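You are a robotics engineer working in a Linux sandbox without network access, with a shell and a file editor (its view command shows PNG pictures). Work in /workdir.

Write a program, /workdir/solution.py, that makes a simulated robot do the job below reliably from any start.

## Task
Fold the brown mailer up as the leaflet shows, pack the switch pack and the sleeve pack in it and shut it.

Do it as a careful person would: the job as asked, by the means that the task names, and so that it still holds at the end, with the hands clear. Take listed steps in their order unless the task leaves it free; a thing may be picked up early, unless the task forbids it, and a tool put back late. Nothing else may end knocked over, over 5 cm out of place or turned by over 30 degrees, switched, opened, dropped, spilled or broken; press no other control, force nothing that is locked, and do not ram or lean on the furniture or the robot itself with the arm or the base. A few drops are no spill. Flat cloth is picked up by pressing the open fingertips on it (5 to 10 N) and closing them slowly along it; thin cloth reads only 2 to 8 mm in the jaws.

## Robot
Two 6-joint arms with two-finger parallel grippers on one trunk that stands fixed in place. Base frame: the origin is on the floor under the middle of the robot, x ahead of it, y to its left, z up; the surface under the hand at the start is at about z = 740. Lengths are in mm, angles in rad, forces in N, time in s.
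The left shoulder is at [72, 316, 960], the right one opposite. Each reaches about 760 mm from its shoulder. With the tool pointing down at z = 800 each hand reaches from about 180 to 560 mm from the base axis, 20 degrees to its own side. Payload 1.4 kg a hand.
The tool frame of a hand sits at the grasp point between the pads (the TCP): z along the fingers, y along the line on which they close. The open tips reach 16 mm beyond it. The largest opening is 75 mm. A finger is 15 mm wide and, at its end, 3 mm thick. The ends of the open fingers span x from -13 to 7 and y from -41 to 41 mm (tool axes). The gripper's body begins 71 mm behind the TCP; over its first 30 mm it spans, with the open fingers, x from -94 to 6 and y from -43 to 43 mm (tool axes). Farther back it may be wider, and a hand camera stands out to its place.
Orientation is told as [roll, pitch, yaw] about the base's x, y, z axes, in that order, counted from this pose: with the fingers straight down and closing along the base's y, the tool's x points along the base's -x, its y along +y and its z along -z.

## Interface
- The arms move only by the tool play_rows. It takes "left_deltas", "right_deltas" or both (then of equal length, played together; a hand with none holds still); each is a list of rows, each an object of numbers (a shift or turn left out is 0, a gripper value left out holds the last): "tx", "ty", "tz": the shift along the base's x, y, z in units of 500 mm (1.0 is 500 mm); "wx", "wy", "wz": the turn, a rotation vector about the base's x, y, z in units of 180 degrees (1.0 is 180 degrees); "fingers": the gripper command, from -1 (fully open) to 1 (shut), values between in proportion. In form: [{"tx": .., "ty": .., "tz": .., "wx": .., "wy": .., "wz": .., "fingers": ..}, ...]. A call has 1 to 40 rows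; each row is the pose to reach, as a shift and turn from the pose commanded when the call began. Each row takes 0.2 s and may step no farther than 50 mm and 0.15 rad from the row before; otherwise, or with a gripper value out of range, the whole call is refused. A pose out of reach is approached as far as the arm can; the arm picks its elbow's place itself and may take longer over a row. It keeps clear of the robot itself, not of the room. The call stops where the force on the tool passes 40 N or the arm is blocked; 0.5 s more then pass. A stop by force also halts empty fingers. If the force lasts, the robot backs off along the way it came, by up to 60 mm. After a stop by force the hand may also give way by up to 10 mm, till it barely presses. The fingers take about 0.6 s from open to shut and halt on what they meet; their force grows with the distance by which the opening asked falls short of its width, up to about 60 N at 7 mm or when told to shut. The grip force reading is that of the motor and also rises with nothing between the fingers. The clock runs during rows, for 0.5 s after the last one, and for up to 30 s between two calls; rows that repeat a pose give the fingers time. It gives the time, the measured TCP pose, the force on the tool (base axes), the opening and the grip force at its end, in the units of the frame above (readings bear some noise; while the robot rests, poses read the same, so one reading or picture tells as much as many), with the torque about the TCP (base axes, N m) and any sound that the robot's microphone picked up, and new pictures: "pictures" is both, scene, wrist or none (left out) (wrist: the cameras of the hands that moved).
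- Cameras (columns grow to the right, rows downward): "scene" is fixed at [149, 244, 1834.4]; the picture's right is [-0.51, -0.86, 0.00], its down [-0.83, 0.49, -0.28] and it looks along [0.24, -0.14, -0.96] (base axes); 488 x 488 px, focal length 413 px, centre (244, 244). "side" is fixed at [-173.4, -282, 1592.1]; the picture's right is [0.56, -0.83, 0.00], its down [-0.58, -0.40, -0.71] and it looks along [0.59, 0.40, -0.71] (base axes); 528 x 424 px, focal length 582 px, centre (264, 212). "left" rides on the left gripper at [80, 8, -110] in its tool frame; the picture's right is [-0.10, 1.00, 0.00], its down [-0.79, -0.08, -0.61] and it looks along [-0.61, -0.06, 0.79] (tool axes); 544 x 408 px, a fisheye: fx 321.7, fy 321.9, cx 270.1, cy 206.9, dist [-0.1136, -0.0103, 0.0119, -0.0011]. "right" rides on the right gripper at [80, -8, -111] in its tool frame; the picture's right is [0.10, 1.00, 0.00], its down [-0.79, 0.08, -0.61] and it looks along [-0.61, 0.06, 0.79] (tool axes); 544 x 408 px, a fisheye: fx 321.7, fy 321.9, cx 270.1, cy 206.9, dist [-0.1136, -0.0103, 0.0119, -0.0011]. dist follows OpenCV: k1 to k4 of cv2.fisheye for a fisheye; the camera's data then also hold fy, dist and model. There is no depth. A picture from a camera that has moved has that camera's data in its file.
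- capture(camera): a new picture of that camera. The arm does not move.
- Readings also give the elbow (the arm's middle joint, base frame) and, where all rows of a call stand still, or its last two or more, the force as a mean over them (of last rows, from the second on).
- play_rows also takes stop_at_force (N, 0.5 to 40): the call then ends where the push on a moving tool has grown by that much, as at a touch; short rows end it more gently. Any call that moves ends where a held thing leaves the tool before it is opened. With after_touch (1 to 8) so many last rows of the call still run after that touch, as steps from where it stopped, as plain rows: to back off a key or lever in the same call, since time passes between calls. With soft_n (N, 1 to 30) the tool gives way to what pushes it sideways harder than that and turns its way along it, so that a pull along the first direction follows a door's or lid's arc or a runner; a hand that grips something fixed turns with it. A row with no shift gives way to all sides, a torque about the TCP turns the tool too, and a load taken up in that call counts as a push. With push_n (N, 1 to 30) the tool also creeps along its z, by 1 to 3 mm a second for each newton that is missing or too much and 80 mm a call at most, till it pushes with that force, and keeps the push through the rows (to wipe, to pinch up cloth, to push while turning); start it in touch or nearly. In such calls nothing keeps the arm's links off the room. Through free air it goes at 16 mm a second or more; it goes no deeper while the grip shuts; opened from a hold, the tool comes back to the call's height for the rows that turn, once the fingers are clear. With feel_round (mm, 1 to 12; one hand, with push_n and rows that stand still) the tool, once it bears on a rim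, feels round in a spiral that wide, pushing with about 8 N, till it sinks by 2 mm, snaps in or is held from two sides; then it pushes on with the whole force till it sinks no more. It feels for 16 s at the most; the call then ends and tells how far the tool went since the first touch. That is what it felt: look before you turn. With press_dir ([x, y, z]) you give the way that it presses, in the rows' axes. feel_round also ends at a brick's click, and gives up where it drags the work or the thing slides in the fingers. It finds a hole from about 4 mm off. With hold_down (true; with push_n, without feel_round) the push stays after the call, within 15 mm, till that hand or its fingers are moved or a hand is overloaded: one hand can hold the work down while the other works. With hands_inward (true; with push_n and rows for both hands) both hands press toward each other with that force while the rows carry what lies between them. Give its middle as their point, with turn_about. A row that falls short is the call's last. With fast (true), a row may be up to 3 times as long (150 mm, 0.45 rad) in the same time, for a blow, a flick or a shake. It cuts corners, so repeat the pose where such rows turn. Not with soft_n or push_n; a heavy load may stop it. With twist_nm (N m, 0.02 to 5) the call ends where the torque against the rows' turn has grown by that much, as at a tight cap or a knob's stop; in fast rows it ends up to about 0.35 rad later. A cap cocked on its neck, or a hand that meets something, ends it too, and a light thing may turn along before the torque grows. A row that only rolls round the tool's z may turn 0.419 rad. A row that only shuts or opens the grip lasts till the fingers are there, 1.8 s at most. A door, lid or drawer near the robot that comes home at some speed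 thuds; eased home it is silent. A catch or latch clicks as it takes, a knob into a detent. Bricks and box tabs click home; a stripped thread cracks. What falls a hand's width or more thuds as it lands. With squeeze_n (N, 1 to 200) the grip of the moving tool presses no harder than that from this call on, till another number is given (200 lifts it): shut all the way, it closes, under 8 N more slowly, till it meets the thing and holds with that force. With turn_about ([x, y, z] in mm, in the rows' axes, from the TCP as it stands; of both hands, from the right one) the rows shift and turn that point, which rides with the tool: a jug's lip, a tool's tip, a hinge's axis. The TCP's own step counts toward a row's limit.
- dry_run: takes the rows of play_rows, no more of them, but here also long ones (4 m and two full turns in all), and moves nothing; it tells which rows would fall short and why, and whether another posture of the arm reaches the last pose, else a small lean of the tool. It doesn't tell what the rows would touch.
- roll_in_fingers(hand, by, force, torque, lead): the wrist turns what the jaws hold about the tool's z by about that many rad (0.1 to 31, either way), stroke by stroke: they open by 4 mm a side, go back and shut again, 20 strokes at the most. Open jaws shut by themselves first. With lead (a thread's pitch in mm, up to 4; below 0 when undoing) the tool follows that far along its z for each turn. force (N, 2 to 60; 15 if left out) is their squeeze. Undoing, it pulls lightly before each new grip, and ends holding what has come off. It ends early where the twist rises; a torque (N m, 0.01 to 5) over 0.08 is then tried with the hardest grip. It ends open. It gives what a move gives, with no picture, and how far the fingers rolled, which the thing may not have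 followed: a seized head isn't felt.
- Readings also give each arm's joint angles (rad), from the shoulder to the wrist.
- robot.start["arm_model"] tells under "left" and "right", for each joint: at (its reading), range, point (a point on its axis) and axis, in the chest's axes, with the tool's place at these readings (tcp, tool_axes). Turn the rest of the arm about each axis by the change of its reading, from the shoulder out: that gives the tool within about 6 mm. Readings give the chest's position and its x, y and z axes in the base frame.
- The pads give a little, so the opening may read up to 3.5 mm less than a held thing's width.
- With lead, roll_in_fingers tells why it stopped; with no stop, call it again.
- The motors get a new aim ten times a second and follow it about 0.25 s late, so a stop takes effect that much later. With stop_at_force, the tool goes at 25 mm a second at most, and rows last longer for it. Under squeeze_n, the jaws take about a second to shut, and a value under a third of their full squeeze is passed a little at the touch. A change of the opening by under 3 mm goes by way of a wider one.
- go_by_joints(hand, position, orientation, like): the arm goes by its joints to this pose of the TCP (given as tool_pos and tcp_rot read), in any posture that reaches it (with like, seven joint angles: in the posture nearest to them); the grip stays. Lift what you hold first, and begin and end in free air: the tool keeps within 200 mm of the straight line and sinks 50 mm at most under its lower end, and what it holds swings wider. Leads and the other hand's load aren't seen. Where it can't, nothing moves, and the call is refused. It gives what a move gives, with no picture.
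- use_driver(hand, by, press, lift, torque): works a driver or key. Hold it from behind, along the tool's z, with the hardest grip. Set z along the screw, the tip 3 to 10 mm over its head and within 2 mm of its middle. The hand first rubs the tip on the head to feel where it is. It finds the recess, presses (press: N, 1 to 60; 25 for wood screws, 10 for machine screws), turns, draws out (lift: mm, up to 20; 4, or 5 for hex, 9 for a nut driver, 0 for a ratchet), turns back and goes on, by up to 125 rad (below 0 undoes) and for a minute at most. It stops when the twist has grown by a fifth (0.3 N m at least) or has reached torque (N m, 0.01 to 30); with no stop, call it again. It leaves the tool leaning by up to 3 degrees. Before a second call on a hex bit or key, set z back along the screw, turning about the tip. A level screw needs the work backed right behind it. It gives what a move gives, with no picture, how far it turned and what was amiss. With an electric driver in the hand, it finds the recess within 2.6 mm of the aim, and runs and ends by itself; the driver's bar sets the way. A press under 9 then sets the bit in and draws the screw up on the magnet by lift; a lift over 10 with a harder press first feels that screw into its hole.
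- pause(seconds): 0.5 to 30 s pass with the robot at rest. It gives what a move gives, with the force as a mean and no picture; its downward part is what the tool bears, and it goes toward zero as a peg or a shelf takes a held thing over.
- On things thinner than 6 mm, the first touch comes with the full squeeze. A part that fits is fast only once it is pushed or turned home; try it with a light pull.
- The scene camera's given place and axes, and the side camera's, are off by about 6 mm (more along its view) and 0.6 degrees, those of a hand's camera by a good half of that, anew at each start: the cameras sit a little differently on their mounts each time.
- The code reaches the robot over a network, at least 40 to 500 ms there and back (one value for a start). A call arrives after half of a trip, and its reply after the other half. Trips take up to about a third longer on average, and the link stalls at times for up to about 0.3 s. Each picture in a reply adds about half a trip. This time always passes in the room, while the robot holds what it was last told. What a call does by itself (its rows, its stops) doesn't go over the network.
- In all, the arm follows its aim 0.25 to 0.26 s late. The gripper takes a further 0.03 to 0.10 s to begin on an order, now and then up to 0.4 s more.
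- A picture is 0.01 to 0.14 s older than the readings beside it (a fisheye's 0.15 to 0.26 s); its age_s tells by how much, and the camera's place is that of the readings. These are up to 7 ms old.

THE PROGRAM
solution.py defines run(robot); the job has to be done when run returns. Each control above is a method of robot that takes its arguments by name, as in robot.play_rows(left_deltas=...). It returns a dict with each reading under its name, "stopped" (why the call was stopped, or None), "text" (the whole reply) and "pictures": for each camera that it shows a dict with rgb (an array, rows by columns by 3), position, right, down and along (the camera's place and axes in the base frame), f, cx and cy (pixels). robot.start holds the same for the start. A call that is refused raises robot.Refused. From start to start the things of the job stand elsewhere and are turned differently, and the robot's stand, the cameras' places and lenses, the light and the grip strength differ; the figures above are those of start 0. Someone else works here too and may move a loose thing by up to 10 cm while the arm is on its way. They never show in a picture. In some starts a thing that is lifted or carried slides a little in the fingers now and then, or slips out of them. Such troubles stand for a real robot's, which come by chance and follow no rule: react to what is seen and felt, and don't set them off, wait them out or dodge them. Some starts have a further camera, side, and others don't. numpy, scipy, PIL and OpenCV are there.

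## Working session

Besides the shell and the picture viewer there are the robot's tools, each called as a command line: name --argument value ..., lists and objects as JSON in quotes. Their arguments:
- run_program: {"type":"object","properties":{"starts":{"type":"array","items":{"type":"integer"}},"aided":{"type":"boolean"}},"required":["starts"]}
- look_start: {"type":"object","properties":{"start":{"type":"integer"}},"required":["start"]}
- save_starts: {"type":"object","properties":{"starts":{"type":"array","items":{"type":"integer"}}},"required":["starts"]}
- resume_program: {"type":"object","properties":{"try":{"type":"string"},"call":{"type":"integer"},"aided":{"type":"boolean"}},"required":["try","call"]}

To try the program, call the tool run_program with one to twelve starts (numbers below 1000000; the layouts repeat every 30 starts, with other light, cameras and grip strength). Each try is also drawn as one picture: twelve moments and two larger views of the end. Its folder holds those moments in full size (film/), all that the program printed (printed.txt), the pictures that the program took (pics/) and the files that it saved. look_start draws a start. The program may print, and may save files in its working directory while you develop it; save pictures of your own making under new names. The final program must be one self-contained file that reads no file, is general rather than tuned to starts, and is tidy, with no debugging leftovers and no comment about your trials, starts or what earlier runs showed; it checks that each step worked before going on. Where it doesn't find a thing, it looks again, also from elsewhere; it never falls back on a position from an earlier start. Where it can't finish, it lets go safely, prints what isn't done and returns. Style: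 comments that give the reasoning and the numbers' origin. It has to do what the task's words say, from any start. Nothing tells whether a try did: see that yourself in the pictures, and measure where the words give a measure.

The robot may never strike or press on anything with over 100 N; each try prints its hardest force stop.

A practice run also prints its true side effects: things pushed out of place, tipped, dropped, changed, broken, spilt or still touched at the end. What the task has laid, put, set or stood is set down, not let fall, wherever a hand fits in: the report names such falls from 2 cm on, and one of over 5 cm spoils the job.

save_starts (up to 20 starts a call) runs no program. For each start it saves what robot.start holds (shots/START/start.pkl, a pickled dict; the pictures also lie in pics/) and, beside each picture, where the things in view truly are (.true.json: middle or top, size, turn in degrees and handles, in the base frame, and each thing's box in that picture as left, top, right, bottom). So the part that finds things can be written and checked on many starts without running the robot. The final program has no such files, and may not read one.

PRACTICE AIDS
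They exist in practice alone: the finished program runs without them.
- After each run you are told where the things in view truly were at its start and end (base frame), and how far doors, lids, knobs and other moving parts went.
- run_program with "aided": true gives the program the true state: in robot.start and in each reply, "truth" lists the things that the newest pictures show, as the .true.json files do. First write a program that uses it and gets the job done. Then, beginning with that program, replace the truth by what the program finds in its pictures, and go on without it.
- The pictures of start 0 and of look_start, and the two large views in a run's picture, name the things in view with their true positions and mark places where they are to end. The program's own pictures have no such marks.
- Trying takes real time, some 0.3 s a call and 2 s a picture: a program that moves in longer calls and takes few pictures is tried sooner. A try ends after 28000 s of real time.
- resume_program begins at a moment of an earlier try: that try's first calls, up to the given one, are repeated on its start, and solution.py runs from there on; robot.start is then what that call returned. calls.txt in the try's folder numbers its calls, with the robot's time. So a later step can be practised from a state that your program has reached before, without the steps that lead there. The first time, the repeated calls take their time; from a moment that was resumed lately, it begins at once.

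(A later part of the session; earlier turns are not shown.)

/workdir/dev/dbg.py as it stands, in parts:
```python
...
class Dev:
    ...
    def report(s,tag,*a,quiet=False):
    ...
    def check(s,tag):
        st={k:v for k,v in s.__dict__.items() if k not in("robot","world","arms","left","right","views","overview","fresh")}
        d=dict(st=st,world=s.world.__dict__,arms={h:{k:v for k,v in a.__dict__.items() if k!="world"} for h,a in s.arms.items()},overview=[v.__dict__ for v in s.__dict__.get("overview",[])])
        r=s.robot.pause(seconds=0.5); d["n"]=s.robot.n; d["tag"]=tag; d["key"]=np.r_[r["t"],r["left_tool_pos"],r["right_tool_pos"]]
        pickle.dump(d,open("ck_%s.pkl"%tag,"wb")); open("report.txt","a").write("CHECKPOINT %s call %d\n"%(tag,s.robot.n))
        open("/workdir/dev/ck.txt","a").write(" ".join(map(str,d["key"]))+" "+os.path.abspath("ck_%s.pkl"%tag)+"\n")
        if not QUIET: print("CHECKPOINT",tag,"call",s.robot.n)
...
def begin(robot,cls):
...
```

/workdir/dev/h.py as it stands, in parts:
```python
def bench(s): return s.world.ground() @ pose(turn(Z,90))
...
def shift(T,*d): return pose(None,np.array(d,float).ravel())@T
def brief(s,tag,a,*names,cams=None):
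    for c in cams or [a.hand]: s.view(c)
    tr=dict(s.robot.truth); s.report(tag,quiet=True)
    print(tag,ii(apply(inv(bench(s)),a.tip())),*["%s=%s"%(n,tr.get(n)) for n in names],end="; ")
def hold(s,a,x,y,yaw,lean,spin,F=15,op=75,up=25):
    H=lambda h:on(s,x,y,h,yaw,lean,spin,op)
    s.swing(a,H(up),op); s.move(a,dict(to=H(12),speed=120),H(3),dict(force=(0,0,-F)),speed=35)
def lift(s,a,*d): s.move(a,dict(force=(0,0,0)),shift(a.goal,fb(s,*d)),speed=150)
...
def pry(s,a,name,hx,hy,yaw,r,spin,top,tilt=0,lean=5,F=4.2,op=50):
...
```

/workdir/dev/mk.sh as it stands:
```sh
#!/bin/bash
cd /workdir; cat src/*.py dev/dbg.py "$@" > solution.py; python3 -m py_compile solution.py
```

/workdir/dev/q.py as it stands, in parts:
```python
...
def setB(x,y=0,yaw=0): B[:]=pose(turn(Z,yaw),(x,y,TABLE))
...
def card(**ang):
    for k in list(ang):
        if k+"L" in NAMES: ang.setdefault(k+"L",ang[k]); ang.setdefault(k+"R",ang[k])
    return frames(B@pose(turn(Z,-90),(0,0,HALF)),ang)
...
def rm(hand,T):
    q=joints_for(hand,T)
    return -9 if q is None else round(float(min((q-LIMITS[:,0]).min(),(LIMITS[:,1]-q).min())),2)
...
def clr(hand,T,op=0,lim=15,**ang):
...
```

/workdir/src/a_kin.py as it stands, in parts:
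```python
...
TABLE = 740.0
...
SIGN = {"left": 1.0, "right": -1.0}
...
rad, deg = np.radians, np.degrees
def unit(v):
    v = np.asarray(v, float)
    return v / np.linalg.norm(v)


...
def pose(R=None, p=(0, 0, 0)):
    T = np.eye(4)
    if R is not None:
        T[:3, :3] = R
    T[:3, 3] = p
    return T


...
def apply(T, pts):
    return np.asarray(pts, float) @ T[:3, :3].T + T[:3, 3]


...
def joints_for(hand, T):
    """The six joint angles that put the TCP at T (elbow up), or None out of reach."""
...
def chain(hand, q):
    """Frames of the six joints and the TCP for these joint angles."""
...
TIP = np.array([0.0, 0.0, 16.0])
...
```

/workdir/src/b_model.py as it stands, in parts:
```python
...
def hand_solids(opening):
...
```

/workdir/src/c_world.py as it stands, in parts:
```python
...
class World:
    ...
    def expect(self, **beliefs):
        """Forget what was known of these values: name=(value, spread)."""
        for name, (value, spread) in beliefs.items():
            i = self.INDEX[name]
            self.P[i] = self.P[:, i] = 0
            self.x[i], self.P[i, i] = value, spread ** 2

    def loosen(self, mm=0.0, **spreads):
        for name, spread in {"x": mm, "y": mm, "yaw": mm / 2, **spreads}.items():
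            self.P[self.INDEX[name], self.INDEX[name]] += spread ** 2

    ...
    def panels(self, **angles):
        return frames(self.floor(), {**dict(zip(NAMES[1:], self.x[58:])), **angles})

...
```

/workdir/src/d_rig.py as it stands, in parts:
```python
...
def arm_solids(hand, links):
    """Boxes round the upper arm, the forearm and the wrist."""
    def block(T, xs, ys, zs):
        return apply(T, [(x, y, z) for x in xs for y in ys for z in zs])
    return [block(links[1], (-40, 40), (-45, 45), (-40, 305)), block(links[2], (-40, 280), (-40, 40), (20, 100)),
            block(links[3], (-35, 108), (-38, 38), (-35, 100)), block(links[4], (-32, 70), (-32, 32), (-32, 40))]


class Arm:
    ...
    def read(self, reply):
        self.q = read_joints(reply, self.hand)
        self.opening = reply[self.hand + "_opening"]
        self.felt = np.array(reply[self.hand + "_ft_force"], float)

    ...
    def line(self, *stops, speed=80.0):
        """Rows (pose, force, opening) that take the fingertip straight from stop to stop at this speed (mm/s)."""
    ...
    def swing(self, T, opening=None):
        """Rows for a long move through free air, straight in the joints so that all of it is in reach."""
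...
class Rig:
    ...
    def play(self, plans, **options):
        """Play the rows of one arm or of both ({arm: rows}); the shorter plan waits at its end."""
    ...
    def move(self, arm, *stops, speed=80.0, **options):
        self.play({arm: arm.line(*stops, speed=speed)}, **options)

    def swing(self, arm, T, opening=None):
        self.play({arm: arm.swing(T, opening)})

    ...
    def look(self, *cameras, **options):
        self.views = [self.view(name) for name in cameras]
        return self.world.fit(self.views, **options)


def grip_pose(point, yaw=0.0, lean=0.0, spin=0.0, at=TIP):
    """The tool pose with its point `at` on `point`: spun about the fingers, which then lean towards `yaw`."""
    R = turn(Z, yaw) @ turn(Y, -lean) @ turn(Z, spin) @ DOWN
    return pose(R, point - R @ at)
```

```bash
cd /workdir/dev; cat > /tmp/c.py <<'E'
from q import *
def twist(wall,a,e,phi,u=97,r=38,flip=1):
    g=1 if wall=="back" else -1; ear=("bear" if g>0 else "fear")+"L"
    E=card(**{wall:a,ear:e})[ear]
    z=np.array([np.cos(rad(phi)),-g*np.sin(rad(phi)),0]); O=np.c_[np.cross(Z,z),Z,z]
    if O[1,0]*g*flip>0: O=O*[-1,-1,1]
    return E@pose(O,np.array([-u,g*(56.5+r),0])-O@TIP)
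H=hand_solids(3)
for psi in (0,15,30):
 for x0 in (380,410,440):
  setB(x0,12,psi); line=[]
  for wall in ("back","front"):
    best=[]
    for flip in (1,-1):
     for phi in (24,28,32,36,40):
      for e0 in (35,45):
        m=[]
        for a in (0,20,45,70,90,110,125,140):
            T=twist(wall,a,np.interp(a,(0,45,90,140),(e0,e0*.7,0,-25)),phi,flip=flip); S=apply(T,H)[[1,2,3,4,6,7,8,9,10,11,12,13]]; q=joints_for("left",T)
            p=np.concatenate([*S]+([] if q is None else arm_solids("left",chain("left",q))[2:]))
            m.append((rm("left",T),S[...,2].min()-TABLE,np.maximum(p[:,0]-160,np.maximum(830-p[:,2],p[:,2]-900)).min()))
        m=np.min(m,0); best.append((round(min(m[0]/.3,m[1]/12,m[2]/25),2),flip,phi,e0,m.round(2).tolist()))
    line.append(max(best))
  print(psi,x0,*line)
E
python3 - < /tmp/c.py | sed 's/np.float64//g'
```

```text
0 380 ((-1.77), -1, 32, 35, [-0.53, -2.75, 124.31]) ((-1.0), 1, 24, 45, [-0.23, -11.98, -23.85])
0 410 ((-2.2), -1, 24, 35, [-0.66, -18.62, 169.78]) ((-0.64), 1, 28, 45, [-0.15, -2.72, -15.93])
0 440 ((-30.0), 1, 40, 45, [-9.0, -21.18, 126.03]) ((-0.7), 1, 28, 45, [-0.21, -2.72, -9.37])
15 380 ((-0.23), 1, 28, 45, [0.28, -2.72, 49.9]) ((-1.02), 1, 28, 45, [-0.0, -2.72, -25.45])
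15 410 ((-1.0), 1, 24, 45, [0.27, -11.98, 70.09]) ((-0.88), 1, 28, 45, [0.02, -2.72, -22.05])
15 440 ((-2.33), -1, 36, 35, [-0.7, 5.39, 138.03]) ((-0.8), 1, 28, 45, [0.09, -2.72, -19.97])
30 380 ((-0.23), 1, 28, 45, [0.2, -2.72, 29.17]) ((-1.24), 1, 24, 45, [-0.08, -11.98, -30.98])
30 410 ((-0.23), 1, 28, 45, [0.31, -2.72, 34.29]) ((-1.25), 1, 36, 45, [0.23, -14.97, -30.98])
30 440 ((-0.23), 1, 28, 45, [0.42, -2.72, 35.59]) ((-0.94), 1, 28, 45, [0.26, -2.72, -23.55])
```

```bash
cd /workdir/dev; cat > /tmp/c.py <<'E'
from q import *
def twist(wall,a,e,phi,u=97,r=34,flip=1):
    g=1 if wall=="back" else -1; ear=("bear" if g>0 else "fear")+"L"
    E=card(**{wall:a,ear:e})[ear]
    z=np.array([np.cos(rad(phi)),-g*np.sin(rad(phi)),0]); O=np.c_[np.cross(Z,z),Z,z]
    if O[1,0]*g*flip>0: O=O*[-1,-1,1]
    return E@pose(O,np.array([-u,g*(56.5+r),0])-O@TIP)
setB(382,2,7)
for a,e in ((43,20),(60,12),(75,5),(90,0),(110,-8),(125,-14),(140,-20),(148,-22)): print(a,clr("left",twist("back",a,e,42,100,26),3,back=a,bearL=e,wingL=8,lim=10))
E
python3 - < /tmp/c.py; cd ..
cat >> dev/h.py <<'E'
def twist(s,wall,a,e,phi,flip=1,u=100,r=26,back=0,off=0):
    g=1 if wall=="back" else -1; ear=("bear" if g>0 else "fear")+"L"
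    F=s.world.panels(**{wall:a,ear:e})
    z=np.array([np.cos(rad(phi)),-g*np.sin(rad(phi)),0]); O=np.c_[np.cross(Z,z),Z,z]
    if O[1,0]*g*flip>0: O=O*[-1,-1,1]
    return shift(F[ear]@pose(O,np.array([-u,g*(56.5+r),0])-O@TIP),F[wall][:3,:3]@(-back*z+off*Z))
E
cat > dev/e9.py <<'E'
def run(robot):
    s,tag=begin(robot,Setup)
    L,R=s.left,s.right; w=s.world
    lift(s,R,0,-50,70)
    w.expect(x=(390,12),y=(5,12),yaw=(-85,5),back=(45,6),lid=(0,2),wingL=(8,4))
    s.report("look",s.look("scene",rounds=10),s.look("left","right",rounds=10))
    a0=w["back"]; E=lambda a:np.interp(a,(43,90,140),(20,0,-20)); W=lambda a,**k:twist(s,"back",a,E(a),42,**k)
    s.swing(L,W(a0,back=75,off=6),28); s.move(L,W(a0,off=6),speed=40); brief(s,"in",L,"bearL","back","M",cams=["left","right"])
    s.move(L,dict(to=W(a0),open=0,rows=3),dict(rows=2)); brief(s,"grip",L,"bearL","back","M"); print(L.opening)
    s.check("grip")
    t0=a0
    for top in (70,100,125,145):
        s.move(L,*[dict(to=W(t),force=(0,0,-9)) for t in np.linspace(t0,top,6)]); t0=top; brief(s,"b%d"%top,L,"back","bearL","M",cams=["side","right","left"]); print(L.opening)
    s.move(L,*[dict(to=W(t),force=(0,0,-(t-80)/7)) for t in np.linspace(t0,80,12)]); s.move(L,dict(open=28,rows=3),W(80,back=80)); brief(s,"rest",L,"back","bearL","lid","M",cams=["side","left"])
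    s.check("back")
E
bash dev/mk.sh dev/h.py dev/e9.py
```

```text
43 room 0.54 back:f-0=6 lid:f+3=8 tuck:f+3=8 bearL:f-0=-0 wingL:body0=-18
60 room 0.68 back:f+0=6 lid:f+3=8 tuck:f+3=8 bearL:f-0=-0 wingL:body0=-18
75 room 0.71 back:f+0=6 lid:f+3=8 tuck:f+3=8 bearL:f+0=-0 wingL:body0=-18
90 room 0.77 back:f+0=6 lid:f+3=8 tuck:f-3=8 bearL:f+0=-0 wingL:body0=-18
110 room 0.73 back:f+0=6 lid:f-3=8 tuck:f+3=8 bearL:f+0=0 wingL:body0=-18
125 room 0.56 back:f+0=6 lid:f-3=8 tuck:f-3=8 bearL:f+0=-0 wingL:body0=-17 outerL:f-0=9
140 room 0.43 back:f+0=6 lid:f-3=8 tuck:f-3=8 bearL:f+0=-0 wingL:body0=-17 outerL:f-0=8 slab=38
148 room 0.37 back:f-0=6 lid:f-3=8 tuck:f-3=8 bearL:f-0=-0 wingL:body0=-18 outerL:f-0=7 slab=16
```

resume_program --try "runs/040_start26" --call 103 --aided true

```text
start 26: the program ran to its end; ended at 179 s after 32 calls; force stops 0; side effects: none; picture: runs/041_start26/film.png
truly, at the start (base frame, mm): brown mailer middle [392.0, 27.0, 742.0], turned -76.0 degrees; switch pack middle [404.0, -317.0, 749.0], turned -107.0 degrees; brown mailer inside top [395.0, 28.0, 743.0], turned -76.0 degrees; sleeve pack middle [565.0, 377.0, 748.0], turned 3.0 degrees; brown mailer right front ear middle [336.0, -105.0, 742.0], turned to -0.0 degrees (shut 90.0, open 0.0); brown mailer right outer wall middle [421.0, -93.0, 742.0], turned to -0.0 degrees (shut 90.0, open 0.0); brown mailer right wall top middle [429.0, -126.0, 742.0], turned to -0.0 degrees (shut 90.0, open 0.0); brown mailer right inner wall middle [437.0, -158.0, 742.0], turned to -0.0 degrees (shut 90.0, open 0.0); brown mailer front wall middle [307.0, 7.0, 742.0], turned to -0.0 degrees (shut 90.0, open 0.0); brown mailer right back ear middle [502.0, -64.0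, 742.0], turned to -0.0 degrees (shut 90.0, open 0.0); brown mailer back wall middle [476.0, 48.0, 742.0], turned to -0.0 degrees (shut 90.0, open 0.0); brown mailer left front ear middle [281.0, 119.0, 742.0], turned to -0.0 degrees (shut 90.0, open 0.0); brown mailer left inner wall middle [346.0, 213.0, 742.0], turned to -0.0 degrees (shut 90.0, open 0.0); brown mailer left outer wall middle [362.0, 148.0, 742.0], turned to -0.0 degrees (shut 90.0, open 0.0); brown mailer right lid wing middle [584.0, -33.0, 742.0], turned to -0.0 degrees (shut 90.0, open 0.0); brown mailer left wall top middle [354.0, 181.0, 742.0], turned to -0.0 degrees (shut 90.0, open 0.0)
truly, at the end (base frame, mm): brown mailer middle [403.0, -25.0, 741.0], turned -81.0 degrees; switch pack middle [404.0, -317.0, 749.0], turned -107.0 degrees; brown mailer inside top [407.0, -24.0, 743.0], turned -81.0 degrees; sleeve pack middle [565.0, 377.0, 748.0], turned 3.0 degrees; brown mailer right inner wall middle [434.0, -213.0, 742.0], turned to 0.2 degrees (shut 90.0, open 0.0); brown mailer right wall top middle [428.0, -181.0, 742.0], turned to -0.0 degrees (shut 90.0, open 0.0); brown mailer left lid wing middle [476.0, 93.0, 853.0], turned to 1.0 degrees (shut 90.0, open 0.0); brown mailer right outer wall middle [423.0, -147.0, 742.0], turned to 0.1 degrees (shut 90.0, open 0.0); brown mailer left back ear middle [449.0, 99.0, 770.0], turned to 1.1 degrees (shut 90.0, open 0.0); brown mailer left inner wall middle [373.0, 164.0, 743.0], turned to 0.1 degrees (shut 90.0, open 0.0); brown mailer right back ear middle [486.0, -128.0, 769.0], turned to -1.2 degrees (shut 90.0, open 0.0); brown mailer left wall top middle [378.0, 131.0, 742.0], turned to 0.9 degrees (shut 90.0, open 0.0);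 brown mailer right lid wing middle [510.0, -113.0, 853.0], turned to -1.3 degrees (shut 90.0, open 0.0); brown mailer right front ear middle [337.0, -152.0, 742.0], turned to 1.1 degrees (shut 90.0, open 0.0); brown mailer left outer wall middle [384.0, 98.0, 742.0], turned to 0.4 degrees (shut 90.0, open 0.0); brown mailer left front ear middle [300.0, 75.0, 742.0], turned to 1.2 degrees (shut 90.0, open 0.0)
truly, parts that move: brown mailer right front ear turns from 90 (shut) to 0 (open) degrees: -0 at the start, -0 to 1.7 on the way, 1.1 at the end; brown mailer right outer wall turns from 90 (shut) to 0 (open) degrees: -0 at the start, -0.1 to 2.7 on the way, 0.1 at the end; brown mailer right wall top turns from 90 (shut) to 0 (open) degrees: -0 at the start, -0 to 4.9 on the way, -0 at the end; brown mailer right inner wall turns from 90 (shut) to 0 (open) degrees: -0 at the start, -0 to 0.3 on the way, 0.2 at the end; brown mailer front wall turns from 90 (shut) to 0 (open) degrees: -0 at the start, -0 to 0.1 on the way, 0.1 at the end; brown mailer right back ear turns from 90 (shut) to 0 (open) degrees: -0 at the start, -12.3 to 1.2 on the way, -1.2 at the end; brown mailer back wall turns from 90 (shut) to 0 (open) degrees: -0 at the start, -0 to 142.8 on the way, 83.1 at the end; brown mailer left front ear turns from 90 (shut) to 0 (open) degrees: -0 at the start, -0 to 1.3 on the way, 1.2 at the end
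resumed /workdir/runs/040_start26/ck_back.pkl mismatch 0.9
107 t148 look 0.98 0.74 | 383.5 2.8 -84.1 back=43 wingL=9 || M=(384, 8, 742, -84, 0) bearL=1.3 bearR=1.1 fearR=1.3 wingL=8 wingR=-1.4
in (71,99,22) bearL=1.3 back=40.6 M=(366, -15, 745, -83, 4); grip (69,93,36) bearL=18.2 back=40.2 M=(376, -19, 742, -83, 0); 1.9
CHECKPOINT grip call 114
b70 (58,96,40) back=65.1 bearL=5.6 M=(378, -20, 743, -81, 1); 1.9
b100 (43,95,43) back=95.0 bearL=-6.1 M=(378, -20, 746, -81, 3); 2.1
b125 (35,84,39) back=124.4 bearL=-6.3 M=(369, -21, 742, -92, 0); 2.1
b145 (31,80,34) back=142.8 bearL=-12.5 M=(375, -25, 741, -91, 0); 2.0
rest (71,158,79) back=None bearL=1.1 lid=None M=(403, -25, 741, -81, 0); CHECKPOINT back call 135
```

```bash
cd /workdir
python3 - <<'E'
s=open('/workdir/dev/e9.py').read()
a=s.index("    lift(s,R"); b=s.index("    a0=w"); c=s.index("    s.swing"); d=s.index("    t0=a0")
s=s[:a]+s[b:c]+s[d:]
s=s.replace("(70,100,125,145)","(100,145,155,165)").replace('cams=["side","left"])','cams=["side","left","right","scene"])')
open('/workdir/dev/e9.py','w').write(s)
E
bash dev/mk.sh dev/h.py dev/e9.py; python3 dev/v.py 041 3 0.8 grip:r b100:si b145:r
```

```text
Traceback (most recent call last):
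  File "/workdir/dev/v.py", line 35, in <module>
    t,c=a.split(":"); s,d=[(s,d) for s in S if t in (s['tag'],str(s['n'])) for d in s['views'] if d['name'].startswith(c)][-1]
                          ~~~~~~~~~~~~~~~~~~~~~~~~~~~~~~~~~~~~~~~~~~~~~~~~~~~~~~~~~~~~~~~~~~~~~~~~~~~~~~~~~~~~~~~~~~~~~~~~^^^^
IndexError: list index out of range
```

resume_program --try "runs/041_start26" --call 114 --aided true

```text
start 26: the program crashed; ended at 171 s after 13 calls; force stops 0; side effects: sm box left dust is still touched; sm box left back ear is still touched; picture: runs/042_start26/film.png
truly, at the start (base frame, mm): brown mailer middle [392.0, 27.0, 742.0], turned -76.0 degrees; switch pack middle [404.0, -317.0, 749.0], turned -107.0 degrees; brown mailer inside top [395.0, 28.0, 743.0], turned -76.0 degrees; sleeve pack middle [565.0, 377.0, 748.0], turned 3.0 degrees; brown mailer right front ear middle [336.0, -105.0, 742.0], turned to -0.0 degrees (shut 90.0, open 0.0); brown mailer right outer wall middle [421.0, -93.0, 742.0], turned to -0.0 degrees (shut 90.0, open 0.0); brown mailer right wall top middle [429.0, -126.0, 742.0], turned to -0.0 degrees (shut 90.0, open 0.0); brown mailer right inner wall middle [437.0, -158.0, 742.0], turned to -0.0 degrees (shut 90.0, open 0.0); brown mailer front wall middle [307.0, 7.0, 742.0], turned to -0.0 degrees (shut 90.0, open 0.0); brown mailer right back ear middle [502.0, -64.0, 742.0], turned to -0.0 degrees (shut 90.0, open 0.0); brown mailer back wall middle [476.0, 48.0, 742.0], turned to -0.0 degrees (shut 90.0, open 0.0); brown mailer left front ear middle [281.0, 119.0, 742.0], turned to -0.0 degrees (shut 90.0, open 0.0); brown mailer left inner wall middle [346.0, 213.0, 742.0],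 turned to -0.0 degrees (shut 90.0, open 0.0); brown mailer left outer wall middle [362.0, 148.0, 742.0], turned to -0.0 degrees (shut 90.0, open 0.0); brown mailer right lid wing middle [584.0, -33.0, 742.0], turned to -0.0 degrees (shut 90.0, open 0.0); brown mailer left wall top middle [354.0, 181.0, 742.0], turned to -0.0 degrees (shut 90.0, open 0.0)
truly, at the end (base frame, mm): brown mailer middle [380.0, -23.0, 742.0], turned -88.0 degrees; switch pack middle [404.0, -317.0, 749.0], turned -107.0 degrees; brown mailer inside top [384.0, -23.0, 743.0], turned -88.0 degrees; sleeve pack middle [565.0, 377.0, 748.0], turned 3.0 degrees; brown mailer left back ear middle [412.0, 92.0, 764.0], turned to -18.4 degrees (shut 90.0, open 0.0); brown mailer left outer wall middle [375.0, 101.0, 742.0], turned to 0.6 degrees (shut 90.0, open 0.0); brown mailer left wall top middle [374.0, 134.0, 742.0], turned to 0.2 degrees (shut 90.0, open 0.0); brown mailer left lid wing middle [333.0, 80.0, 801.0], turned to -6.1 degrees (shut 90.0, open 0.0); brown mailer left inner wall middle [373.0, 168.0, 742.0], turned to 0.1 degrees (shut 90.0, open 0.0); brown mailer right back ear middle [423.0, -135.0, 767.0], turned to -22.9 degrees (shut 90.0, open 0.0); brown mailer right inner wall middle [388.0, -214.0, 743.0], turned to 0.3 degrees (shut 90.0, open 0.0); brown mailer right wall top middle [387.0, -181.0, 743.0], turned to -0.0 degrees (shut 90.0, open 0.0); brown mailer right outer wall middle [385.0, -147.0, 743.0], turned to 0.0 degrees (shut 90.0, open 0.0); brown mailer right lid wing middle [340.0, -129.0, 801.0], turned to -1.3 degrees (shut 90.0, open 0.0); brown mailer left front ear middle [290.0, 88.0, 742.0], turned to 1.3 degrees (shut 90.0, open 0.0);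 brown mailer back wall middle [411.0, -22.0, 759.0], turned to 146.2 degrees (shut 90.0, open 0.0)
truly, parts that move: brown mailer right front ear turns from 90 (shut) to 0 (open) degrees: -0 at the start, -0 to 1.3 on the way, 1.3 at the end; brown mailer right outer wall turns from 90 (shut) to 0 (open) degrees: -0 at the start, -0 to -0 on the way, 0 at the end; brown mailer right wall top turns from 90 (shut) to 0 (open) degrees: -0 at the start, -0 to 0.2 on the way, -0 at the end; brown mailer right inner wall turns from 90 (shut) to 0 (open) degrees: -0 at the start, -0 to 0.3 on the way, 0.3 at the end; brown mailer front wall turns from 90 (shut) to 0 (open) degrees: -0 at the start, -0 to -0 on the way, -0 at the end; brown mailer right back ear turns from 90 (shut) to 0 (open) degrees: -0 at the start, -22.9 to 1.1 on the way, -22.9 at the end; brown mailer back wall turns from 90 (shut) to 0 (open) degrees: -0 at the start, -0 to 146.2 on the way, 146.2 at the end; brown mailer left front ear turns from 90 (shut) to 0 (open) degrees: -0 at the start, -0 to 1.3 on the way, 1.3 at the end
resumed /workdir/runs/041_start26/ck_grip.pkl mismatch 0.9
b100 (43,95,43) back=94.9 bearL=-5.8 M=(378, -20, 746, -81, 3); 1.9
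b145 (29,81,34) back=143.0 bearL=-12.6 M=(374, -25, 742, -91, 0); 2.2
b155 (29,82,34) back=145.8 bearL=-17.4 M=(379, -24, 742, -88, 0); 4.0
   # 127 left hand out of reach, approached as far as the arm can: row 4 (row 4: the arm would meet the robot's body; short by 5.0 mm and 0.07 rad)
Traceback (most recent call last):
  File "solution.py", line 933, in run
    s.move(L,*[dict(to=W(t),force=(0,0,-9)) for t in np.linspace(t0,top,6)]); t0=top; brief(s,"b%d"%top,L,"back","bearL","M",cams=["side","right","left"]); print(L.opening)
    ~~~~~~^^^^^^^^^^^^^^^^^^^^^^^^^^^^^^^^^^^^^^^^^^^^^^^^^^^^^^^^^^^^^^^^^^
  File "solution.py", line 715, in move
    self.play({arm: arm.line(*stops, speed=speed)}, **options)
    ~~~~~~~~~^^^^^^^^^^^^^^^^^^^^^^^^^^^^^^^^^^^^^^^^^^^^^^^^^
  File "solution.py", line 675, in play
    raise Trouble(why)
<run_path>.Trouble: left hand out of reach, approached as far as the arm can: row 4 (row 4: the arm would meet the robot's body; short by 5.0 mm and 0.07 rad)
```

View /workdir/dev/a.png

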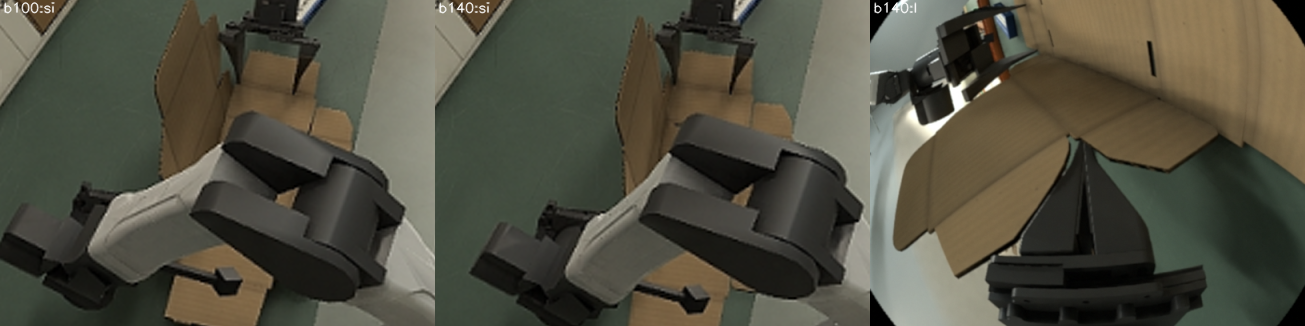

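```bash
cd /workdir; python3 - <<'E'
import json,glob
f=sorted(glob.glob('shots/0/pics/*scene*.true.json'))[0]; d=json.load(open(f)); print([t['name'] for t in (d if isinstance(d,list) else d['things']) if 'mailer' not in t['name']])
E
ls shots | wc -l; cd dev; cat > /tmp/c.py <<'E'
from q import *
def twist(wall,a,e,phi,u=100,r=32,flip=1):
    g=1 if wall=="back" else -1; ear=("bear" if g>0 else "fear")+"L"
    E=card(**{wall:a,ear:e})[ear]
    z=np.array([np.cos(rad(phi)),-g*np.sin(rad(phi)),0]); O=np.c_[np.cross(Z,z),Z,z]
    if O[1,0]*g*flip>0: O=O*[-1,-1,1]
    return E@pose(O,np.array([-u,g*(56.5+r),0])-O@TIP)
H=hand_solids(3)
def ok(T):
    S=apply(T,H)[[1,2,3,4,6,7,8,9,10,11,12,13]]; p=np.concatenate([*S])
    return rm("left",T)>0.15 and S[...,2].min()>TABLE+8 and np.maximum(p[:,0]-160,np.maximum(830-p[:,2],p[:,2]-900)).min()>20
setB(435,0)
for wall,flip in (("front",1),("front",-1),("back",1)):
    for phi in (10,20,30,40,55,70):
        if wall=="back" and phi>40: continue
        row=[]
        for a in (0,20,45,70,90,110,125,146):
            g=[e for e in range(-40,61,5) if ok(twist(wall,a,e,phi,flip=flip))]
            row.append("%d:%s"%(a,"%d..%d"%(g[0],g[-1]) if g else "-"))
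        print(wall,flip,phi,*row)
for phi in (25,30,34,38): print(phi,[clr("left",twist("back",90,0,phi,u,r),28,back=90,lim=12) for u,r in ((100,32),(110,32),(110,24))])
E
python3 - < /tmp/c.py
```

```text
['switch pack', 'sleeve pack', 'scrap tray', 'rusty switch', 'switch lead', 'bright switch']
30
front 1 10 0:- 20:- 45:- 70:- 90:- 110:- 125:- 146:-40..-30
front 1 20 0:- 20:- 45:- 70:- 90:- 110:- 125:-40..-30 146:-40..-20
front 1 30 0:- 20:- 45:15..25 70:20..20 90:- 110:-40..-20 125:-40..-15 146:-40..-15
front 1 40 0:- 20:- 45:5..35 70:-5..30 90:-40..25 110:-40..5 125:-40..0 146:-40..-15
front 1 55 0:- 20:- 45:5..45 70:-40..40 90:-40..35 110:-40..25 125:-40..0 146:-
front 1 70 0:- 20:- 45:30..55 70:-40..50 90:-40..45 110:-40..35 125:-40..-15 146:-
front -1 10 0:30..60 20:35..60 45:50..60 70:- 90:- 110:- 125:- 146:-
front -1 20 0:35..60 20:30..60 45:40..60 70:- 90:- 110:- 125:- 146:-
front -1 30 0:35..35 20:25..60 45:30..60 70:40..55 90:- 110:- 125:- 146:-
front -1 40 0:50..60 20:30..60 45:20..60 70:10..60 90:-5..40 110:- 125:- 146:-
front -1 55 0:- 20:- 45:5..60 70:0..60 90:0..55 110:-5..25 125:-5..5 146:-
front -1 70 0:- 20:50..60 45:0..60 70:5..60 90:0..60 110:0..30 125:-5..0 146:-
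back 1 10 0:- 20:25..60 45:35..60 70:- 90:- 110:- 125:- 146:-
back 1 20 0:- 20:35..60 45:25..60 70:50..60 90:- 110:- 125:- 146:-
back 1 30 0:- 20:- 45:20..60 70:20..60 90:- 110:- 125:-20..-15 146:-20..-15
back 1 40 0:- 20:- 45:30..60 70:0..60 90:-20..60 110:-25..5 125:-25..0 146:-25..-5
25 ['room 0.42 wingL:body0=4 table:cam=-15', 'room 0.41 table:cam=-15', 'room 0.41 wingL:body0=9 table:cam=-23']
30 ['room 0.51 wingL:body0=-4 table:cam=-2', 'room 0.5 wingL:body0=5 table:cam=-2', 'room 0.5 wingL:body0=1 table:cam=-10']
34 ['room 0.58 wingL:body0=-9 table:cam=9', 'room 0.57 wingL:body0=-1 table:cam=9', 'room 0.57 wingL:body0=-5 table:cam=1']
38 ['room 0.65 wingL:body0=-14', 'room 0.65 wingL:body0=-6', 'room 0.65 wingL:body0=-11 table:cam=12']
```

```bash
cd /workdir; cat >> dev/h.py <<'E'
def drag(s,x0,y0=0,span=175,n=2):
    L,R=s.left,s.right; w=s.world; G=pose(None,(x0,y0,TABLE))
    for k in range(n):
        B=bench(s); down={}; go={}
        for a in (L,R):
            g=SIGN[a.hand]; p=apply(B,(0,g*span,3)); d=(apply(G,(0,g*span,3))-p)/0.58
            T=grip_pose(p+Z,-g*60,20,g*10); F=3.3*unit(d)-5*Z
            down[a]=a.swing(shift(T,0,0,20),0); go[a]=(T,d,F)
        s.play(down)
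        s.play({a:a.line(dict(to=T,speed=35),dict(force=-5*Z),dict(force=F),dict(to=shift(T,d),force=F,rows=10),dict(force=F,rows=2),dict(force=-3*Z,rows=2),speed=200) for a,(T,d,F) in go.items()})
        s.play({a:a.line(shift(a.goal,0,0,60),speed=150) for a in (L,R)})
        w.expect(x=(x0,12),y=(y0,12),yaw=(-90,5))
        s.report("look",s.look("scene",rounds=10),s.look("left","right",rounds=10))
def relook(s,mm=3,cams=("left","right"),**k):
    s.world.loosen(mm); s.world.expect(**k); s.report("look",s.look(*cams,rounds=10))
E
cat > dev/e9.py <<'E'
def run(robot):
    s,tag=begin(robot,Setup)
    L,R=s.left,s.right; w=s.world
    if tag=="back":
        w.expect(x=(400,12),y=(-25,12),yaw=(-83,5),back=(83,4),lid=(0,2),wingL=(2,4))
        s.report("look",s.look("scene",rounds=10),s.look("left","right",rounds=10))
        lift(s,L,0,60,30)
        drag(s,420,-15,n=1); drag(s,437,0,n=1)
        hold(s,R,0,-163,90,35,0,18); relook(s,2); s.check("moved")
        pry(s,L,"fearL",-82,90,-90,52.3,90,44); relook(s,1,fearL=(12,8)); s.check("pried")
    E=lambda a:np.interp(a,(0,20,90),(42,42,10)); W=lambda a,**k:twist(s,"front",a,E(a),37,-1,r=32,**k)
    s.swing(L,shift(W(0,back=60,off=10),0,0,20),28); s.move(L,W(0,back=60,off=4),W(0,off=4),speed=40); brief(s,"in",L,"fearL","front","M")
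    s.move(L,dict(to=W(0),open=0,rows=3),dict(rows=2)); brief(s,"grip",L,"fearL","front","M"); print(L.opening)
    t0=0
    for top in (45,92):
        s.move(L,*[dict(to=W(t),force=(0,0,-7)) for t in np.linspace(t0,top,8)]); t0=top; brief(s,"a%d"%top,L,"front","fearL","M",cams=["side","left"]); print(L.opening)
    s.move(L,*[dict(to=W(t),force=(0,0,-(t-45)/7)) for t in np.linspace(t0,45,8)]); s.move(L,dict(open=28,rows=3),W(45,back=80))
    relook(s,6,front=(42,6),fearL=(15,8)); s.check("front1")
    a0=w["front"]; E=lambda a:np.interp(a,(43,90,146),(20,0,-22)); W=lambda a,**k:twist(s,"front",a,E(a),40,1,r=32,**k)
    lift(s,L,0,30,60); s.swing(L,shift(W(a0,back=75,off=10),0,0,40),28)
    s.move(L,W(a0,back=75,off=10),W(a0,off=6),speed=40); brief(s,"in2",L,"fearL","front","M")
    s.move(L,dict(to=W(a0),open=0,rows=3),dict(rows=2)); t0=a0
    for top in (100,125,147):
        s.move(L,*[dict(to=W(t),force=(0,0,-9)) for t in np.linspace(t0,top,6)]); t0=top; brief(s,"b%d"%top,L,"front","fearL","M",cams=["side","left"]); print(L.opening)
    s.move(L,*[dict(to=W(t),force=(0,0,-(t-83)/7)) for t in np.linspace(t0,83,12)]); s.move(L,dict(open=28,rows=3),W(83,back=80))
    relook(s,6,front=(83,6),fearL=(5,8)); s.check("front")
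E
bash dev/mk.sh dev/h.py dev/e9.py
```

```text
(no output)
```

resume_program --try "runs/041_start26" --call 135 --aided true

```text
start 26: the program crashed; ended at 218 s after 30 calls; force stops 0; side effects: sm box right inner is still touched; picture: runs/043_start26/film.png
truly, at the start (base frame, mm): brown mailer middle [392.0, 27.0, 742.0], turned -76.0 degrees; switch pack middle [404.0, -317.0, 749.0], turned -107.0 degrees; brown mailer inside top [395.0, 28.0, 743.0], turned -76.0 degrees; sleeve pack middle [565.0, 377.0, 748.0], turned 3.0 degrees; brown mailer right front ear middle [336.0, -105.0, 742.0], turned to -0.0 degrees (shut 90.0, open 0.0); brown mailer right outer wall middle [421.0, -93.0, 742.0], turned to -0.0 degrees (shut 90.0, open 0.0); brown mailer right wall top middle [429.0, -126.0, 742.0], turned to -0.0 degrees (shut 90.0, open 0.0); brown mailer right inner wall middle [437.0, -158.0, 742.0], turned to -0.0 degrees (shut 90.0, open 0.0); brown mailer front wall middle [307.0, 7.0, 742.0], turned to -0.0 degrees (shut 90.0, open 0.0); brown mailer right back ear middle [502.0, -64.0, 742.0], turned to -0.0 degrees (shut 90.0, open 0.0); brown mailer back wall middle [476.0, 48.0, 742.0], turned to -0.0 degrees (shut 90.0, open 0.0); brown mailer left front ear middle [281.0, 119.0, 742.0], turned to -0.0 degrees (shut 90.0, open 0.0); brown mailer left inner wall middle [346.0, 213.0, 742.0], turned to -0.0 degrees (shut 90.0, open 0.0); brown mailer left outer wall middle [362.0, 148.0, 742.0], turned to -0.0 degrees (shut 90.0, open 0.0); brown mailer right lid wing middle [584.0, -33.0, 742.0], turned to -0.0 degrees (shut 90.0, open 0.0); brown mailer left wall top middle [354.0, 181.0, 742.0], turned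 to -0.0 degrees (shut 90.0, open 0.0)
truly, at the end (base frame, mm): brown mailer middle [444.0, 11.0, 742.0], turned -86.0 degrees; switch pack middle [404.0, -317.0, 749.0], turned -107.0 degrees; brown mailer inside top [448.0, 11.0, 743.0], turned -86.0 degrees; sleeve pack middle [565.0, 377.0, 748.0], turned 3.0 degrees; brown mailer right wall top middle [454.0, -146.0, 741.0], turned to -0.7 degrees (shut 90.0, open 0.0); brown mailer right inner wall middle [456.0, -180.0, 741.0], turned to 0.9 degrees (shut 90.0, open 0.0); brown mailer right outer wall middle [452.0, -113.0, 742.0], turned to -0.1 degrees (shut 90.0, open 0.0); brown mailer left front ear middle [352.0, 119.0, 750.0], turned to 20.2 degrees (shut 90.0, open 0.0); brown mailer right back ear middle [520.0, -99.0, 768.0], turned to -1.2 degrees (shut 90.0, open 0.0); brown mailer right front ear middle [366.0, -109.0, 742.0], turned to 1.0 degrees (shut 90.0, open 0.0); brown mailer left wall top middle [434.0, 169.0, 742.0], turned to -0.1 degrees (shut 90.0, open 0.0); brown mailer left outer wall middle [437.0, 135.0, 742.0], turned to 0.0 degrees (shut 90.0, open 0.0); brown mailer left inner wall middle [432.0, 202.0, 742.0], turned to 0.1 degrees (shut 90.0, open 0.0); brown mailer right lid wing middle [553.0, -87.0, 849.0], turned to -1.3 degrees (shut 90.0, open 0.0); brown mailer front wall middle [358.0, 6.0, 742.0], turned to -0.1 degrees (shut 90.0, open 0.0); brown mailer back wall middle [513.0, 15.0, 770.0], turned to 67.1 degrees (shut 90.0, open 0.0)
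truly, parts that move: brown mailer right front ear turns from 90 (shut) to 0 (open) degrees: -0 at the start, -0 to 1.3 on the way, 1 at the end; brown mailer right outer wall turns from 90 (shut) to 0 (open) degrees: -0 at the start, -0.1 to 0.1 on the way, -0.1 at the end; brown mailer right wall top turns from 90 (shut) to 0 (open) degrees: -0 at the start, -0.7 to -0 on the way, -0.7 at the end; brown mailer right inner wall turns from 90 (shut) to 0 (open) degrees: -0 at the start, -0 to 0.9 on the way, 0.9 at the end; brown mailer front wall turns from 90 (shut) to 0 (open) degrees: -0 at the start, -0.1 to 0.1 on the way, -0.1 at the end; brown mailer right back ear turns from 90 (shut) to 0 (open) degrees: -0 at the start, -12.3 to 1.1 on the way, -1.2 at the end; brown mailer back wall turns from 90 (shut) to 0 (open) degrees: -0 at the start, -0 to 142.8 on the way, 67.1 at the end; brown mailer left front ear turns from 90 (shut) to 0 (open) degrees: -0 at the start, -0 to 47.7 on the way, 20.2 at the end
resumed /workdir/runs/041_start26/ck_back.pkl mismatch 0.9
138 t0 look 0.98 0.80 | 402.4 -30.3 -81.2 back=73 || M=(403, -25, 741, -81, 0) bearL=1.1 bearR=-1.2 fearL=1.2 fearR=1.1 wingL=1.0 wingR=-1.3
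145 t189 look 0.62 0.86 | 429.2 -8.8 -94.6 back=73 || M=(430, -3, 741, -94, 0) bearL=1.0 bearR=-1.2 fearL=1.1 fearR=1.0 wingL=1.0 wingR=-1.3
151 t197 look 0.58 0.87 | 444.4 5.0 -87.1 back=73 || M=(445, 12, 741, -87, 0) bearL=1.0 bearR=-1.2 fearL=1.1 fearR=1.0 wingL=1.0 wingR=-1.3
155 t203 look 0.83 | 445.1 4.3 -87.0 back=73 || M=(445, 12, 742, -87, 0) bearL=1.0 bearR=-1.2 fearL=1.1 fearR=1.0 wingL=1.0 wingR=-1.3
CHECKPOINT moved call 156
pry (-82,102,39) fearL=47.7; off (-81,121,40) fearL=20.2 M=(444, 11, 742, -86, 0); 163 t213 look 0.75 | 444.7 4.9 -86.8 back=73 fearL=21 || M=(444, 11, 742, -86, 0) bearL=1.0 bearR=-1.2 fearL=20 fearR=1.0 wingR=-1.3
CHECKPOINT pried call 164
   # 165 left hand out of reach, approached as far as the arm can: row 9 (row 9: the arm would meet the robot's body; short by 17.0 mm and 0.105 rad)
Traceback (most recent call last):
  File "solution.py", line 953, in run
    s.swing(L,shift(W(0,back=60,off=10),0,0,20),28); s.move(L,W(0,back=60,off=4),W(0,off=4),speed=40); brief(s,"in",L,"fearL","front","M")
    ~~~~~~~^^^^^^^^^^^^^^^^^^^^^^^^^^^^^^^^^^^^^^^^
  File "solution.py", line 718, in swing
    self.play({arm: arm.swing(T, opening)})
    ~~~~~~~~~^^^^^^^^^^^^^^^^^^^^^^^^^^^^^^
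  File "solution.py", line 675, in play
    raise Trouble(why)
<run_path>.Trouble: left hand out of reach, approached as far as the arm can: row 9 (row 9: the arm would meet the robot's body; short by 17.0 mm and 0.105 rad)
```

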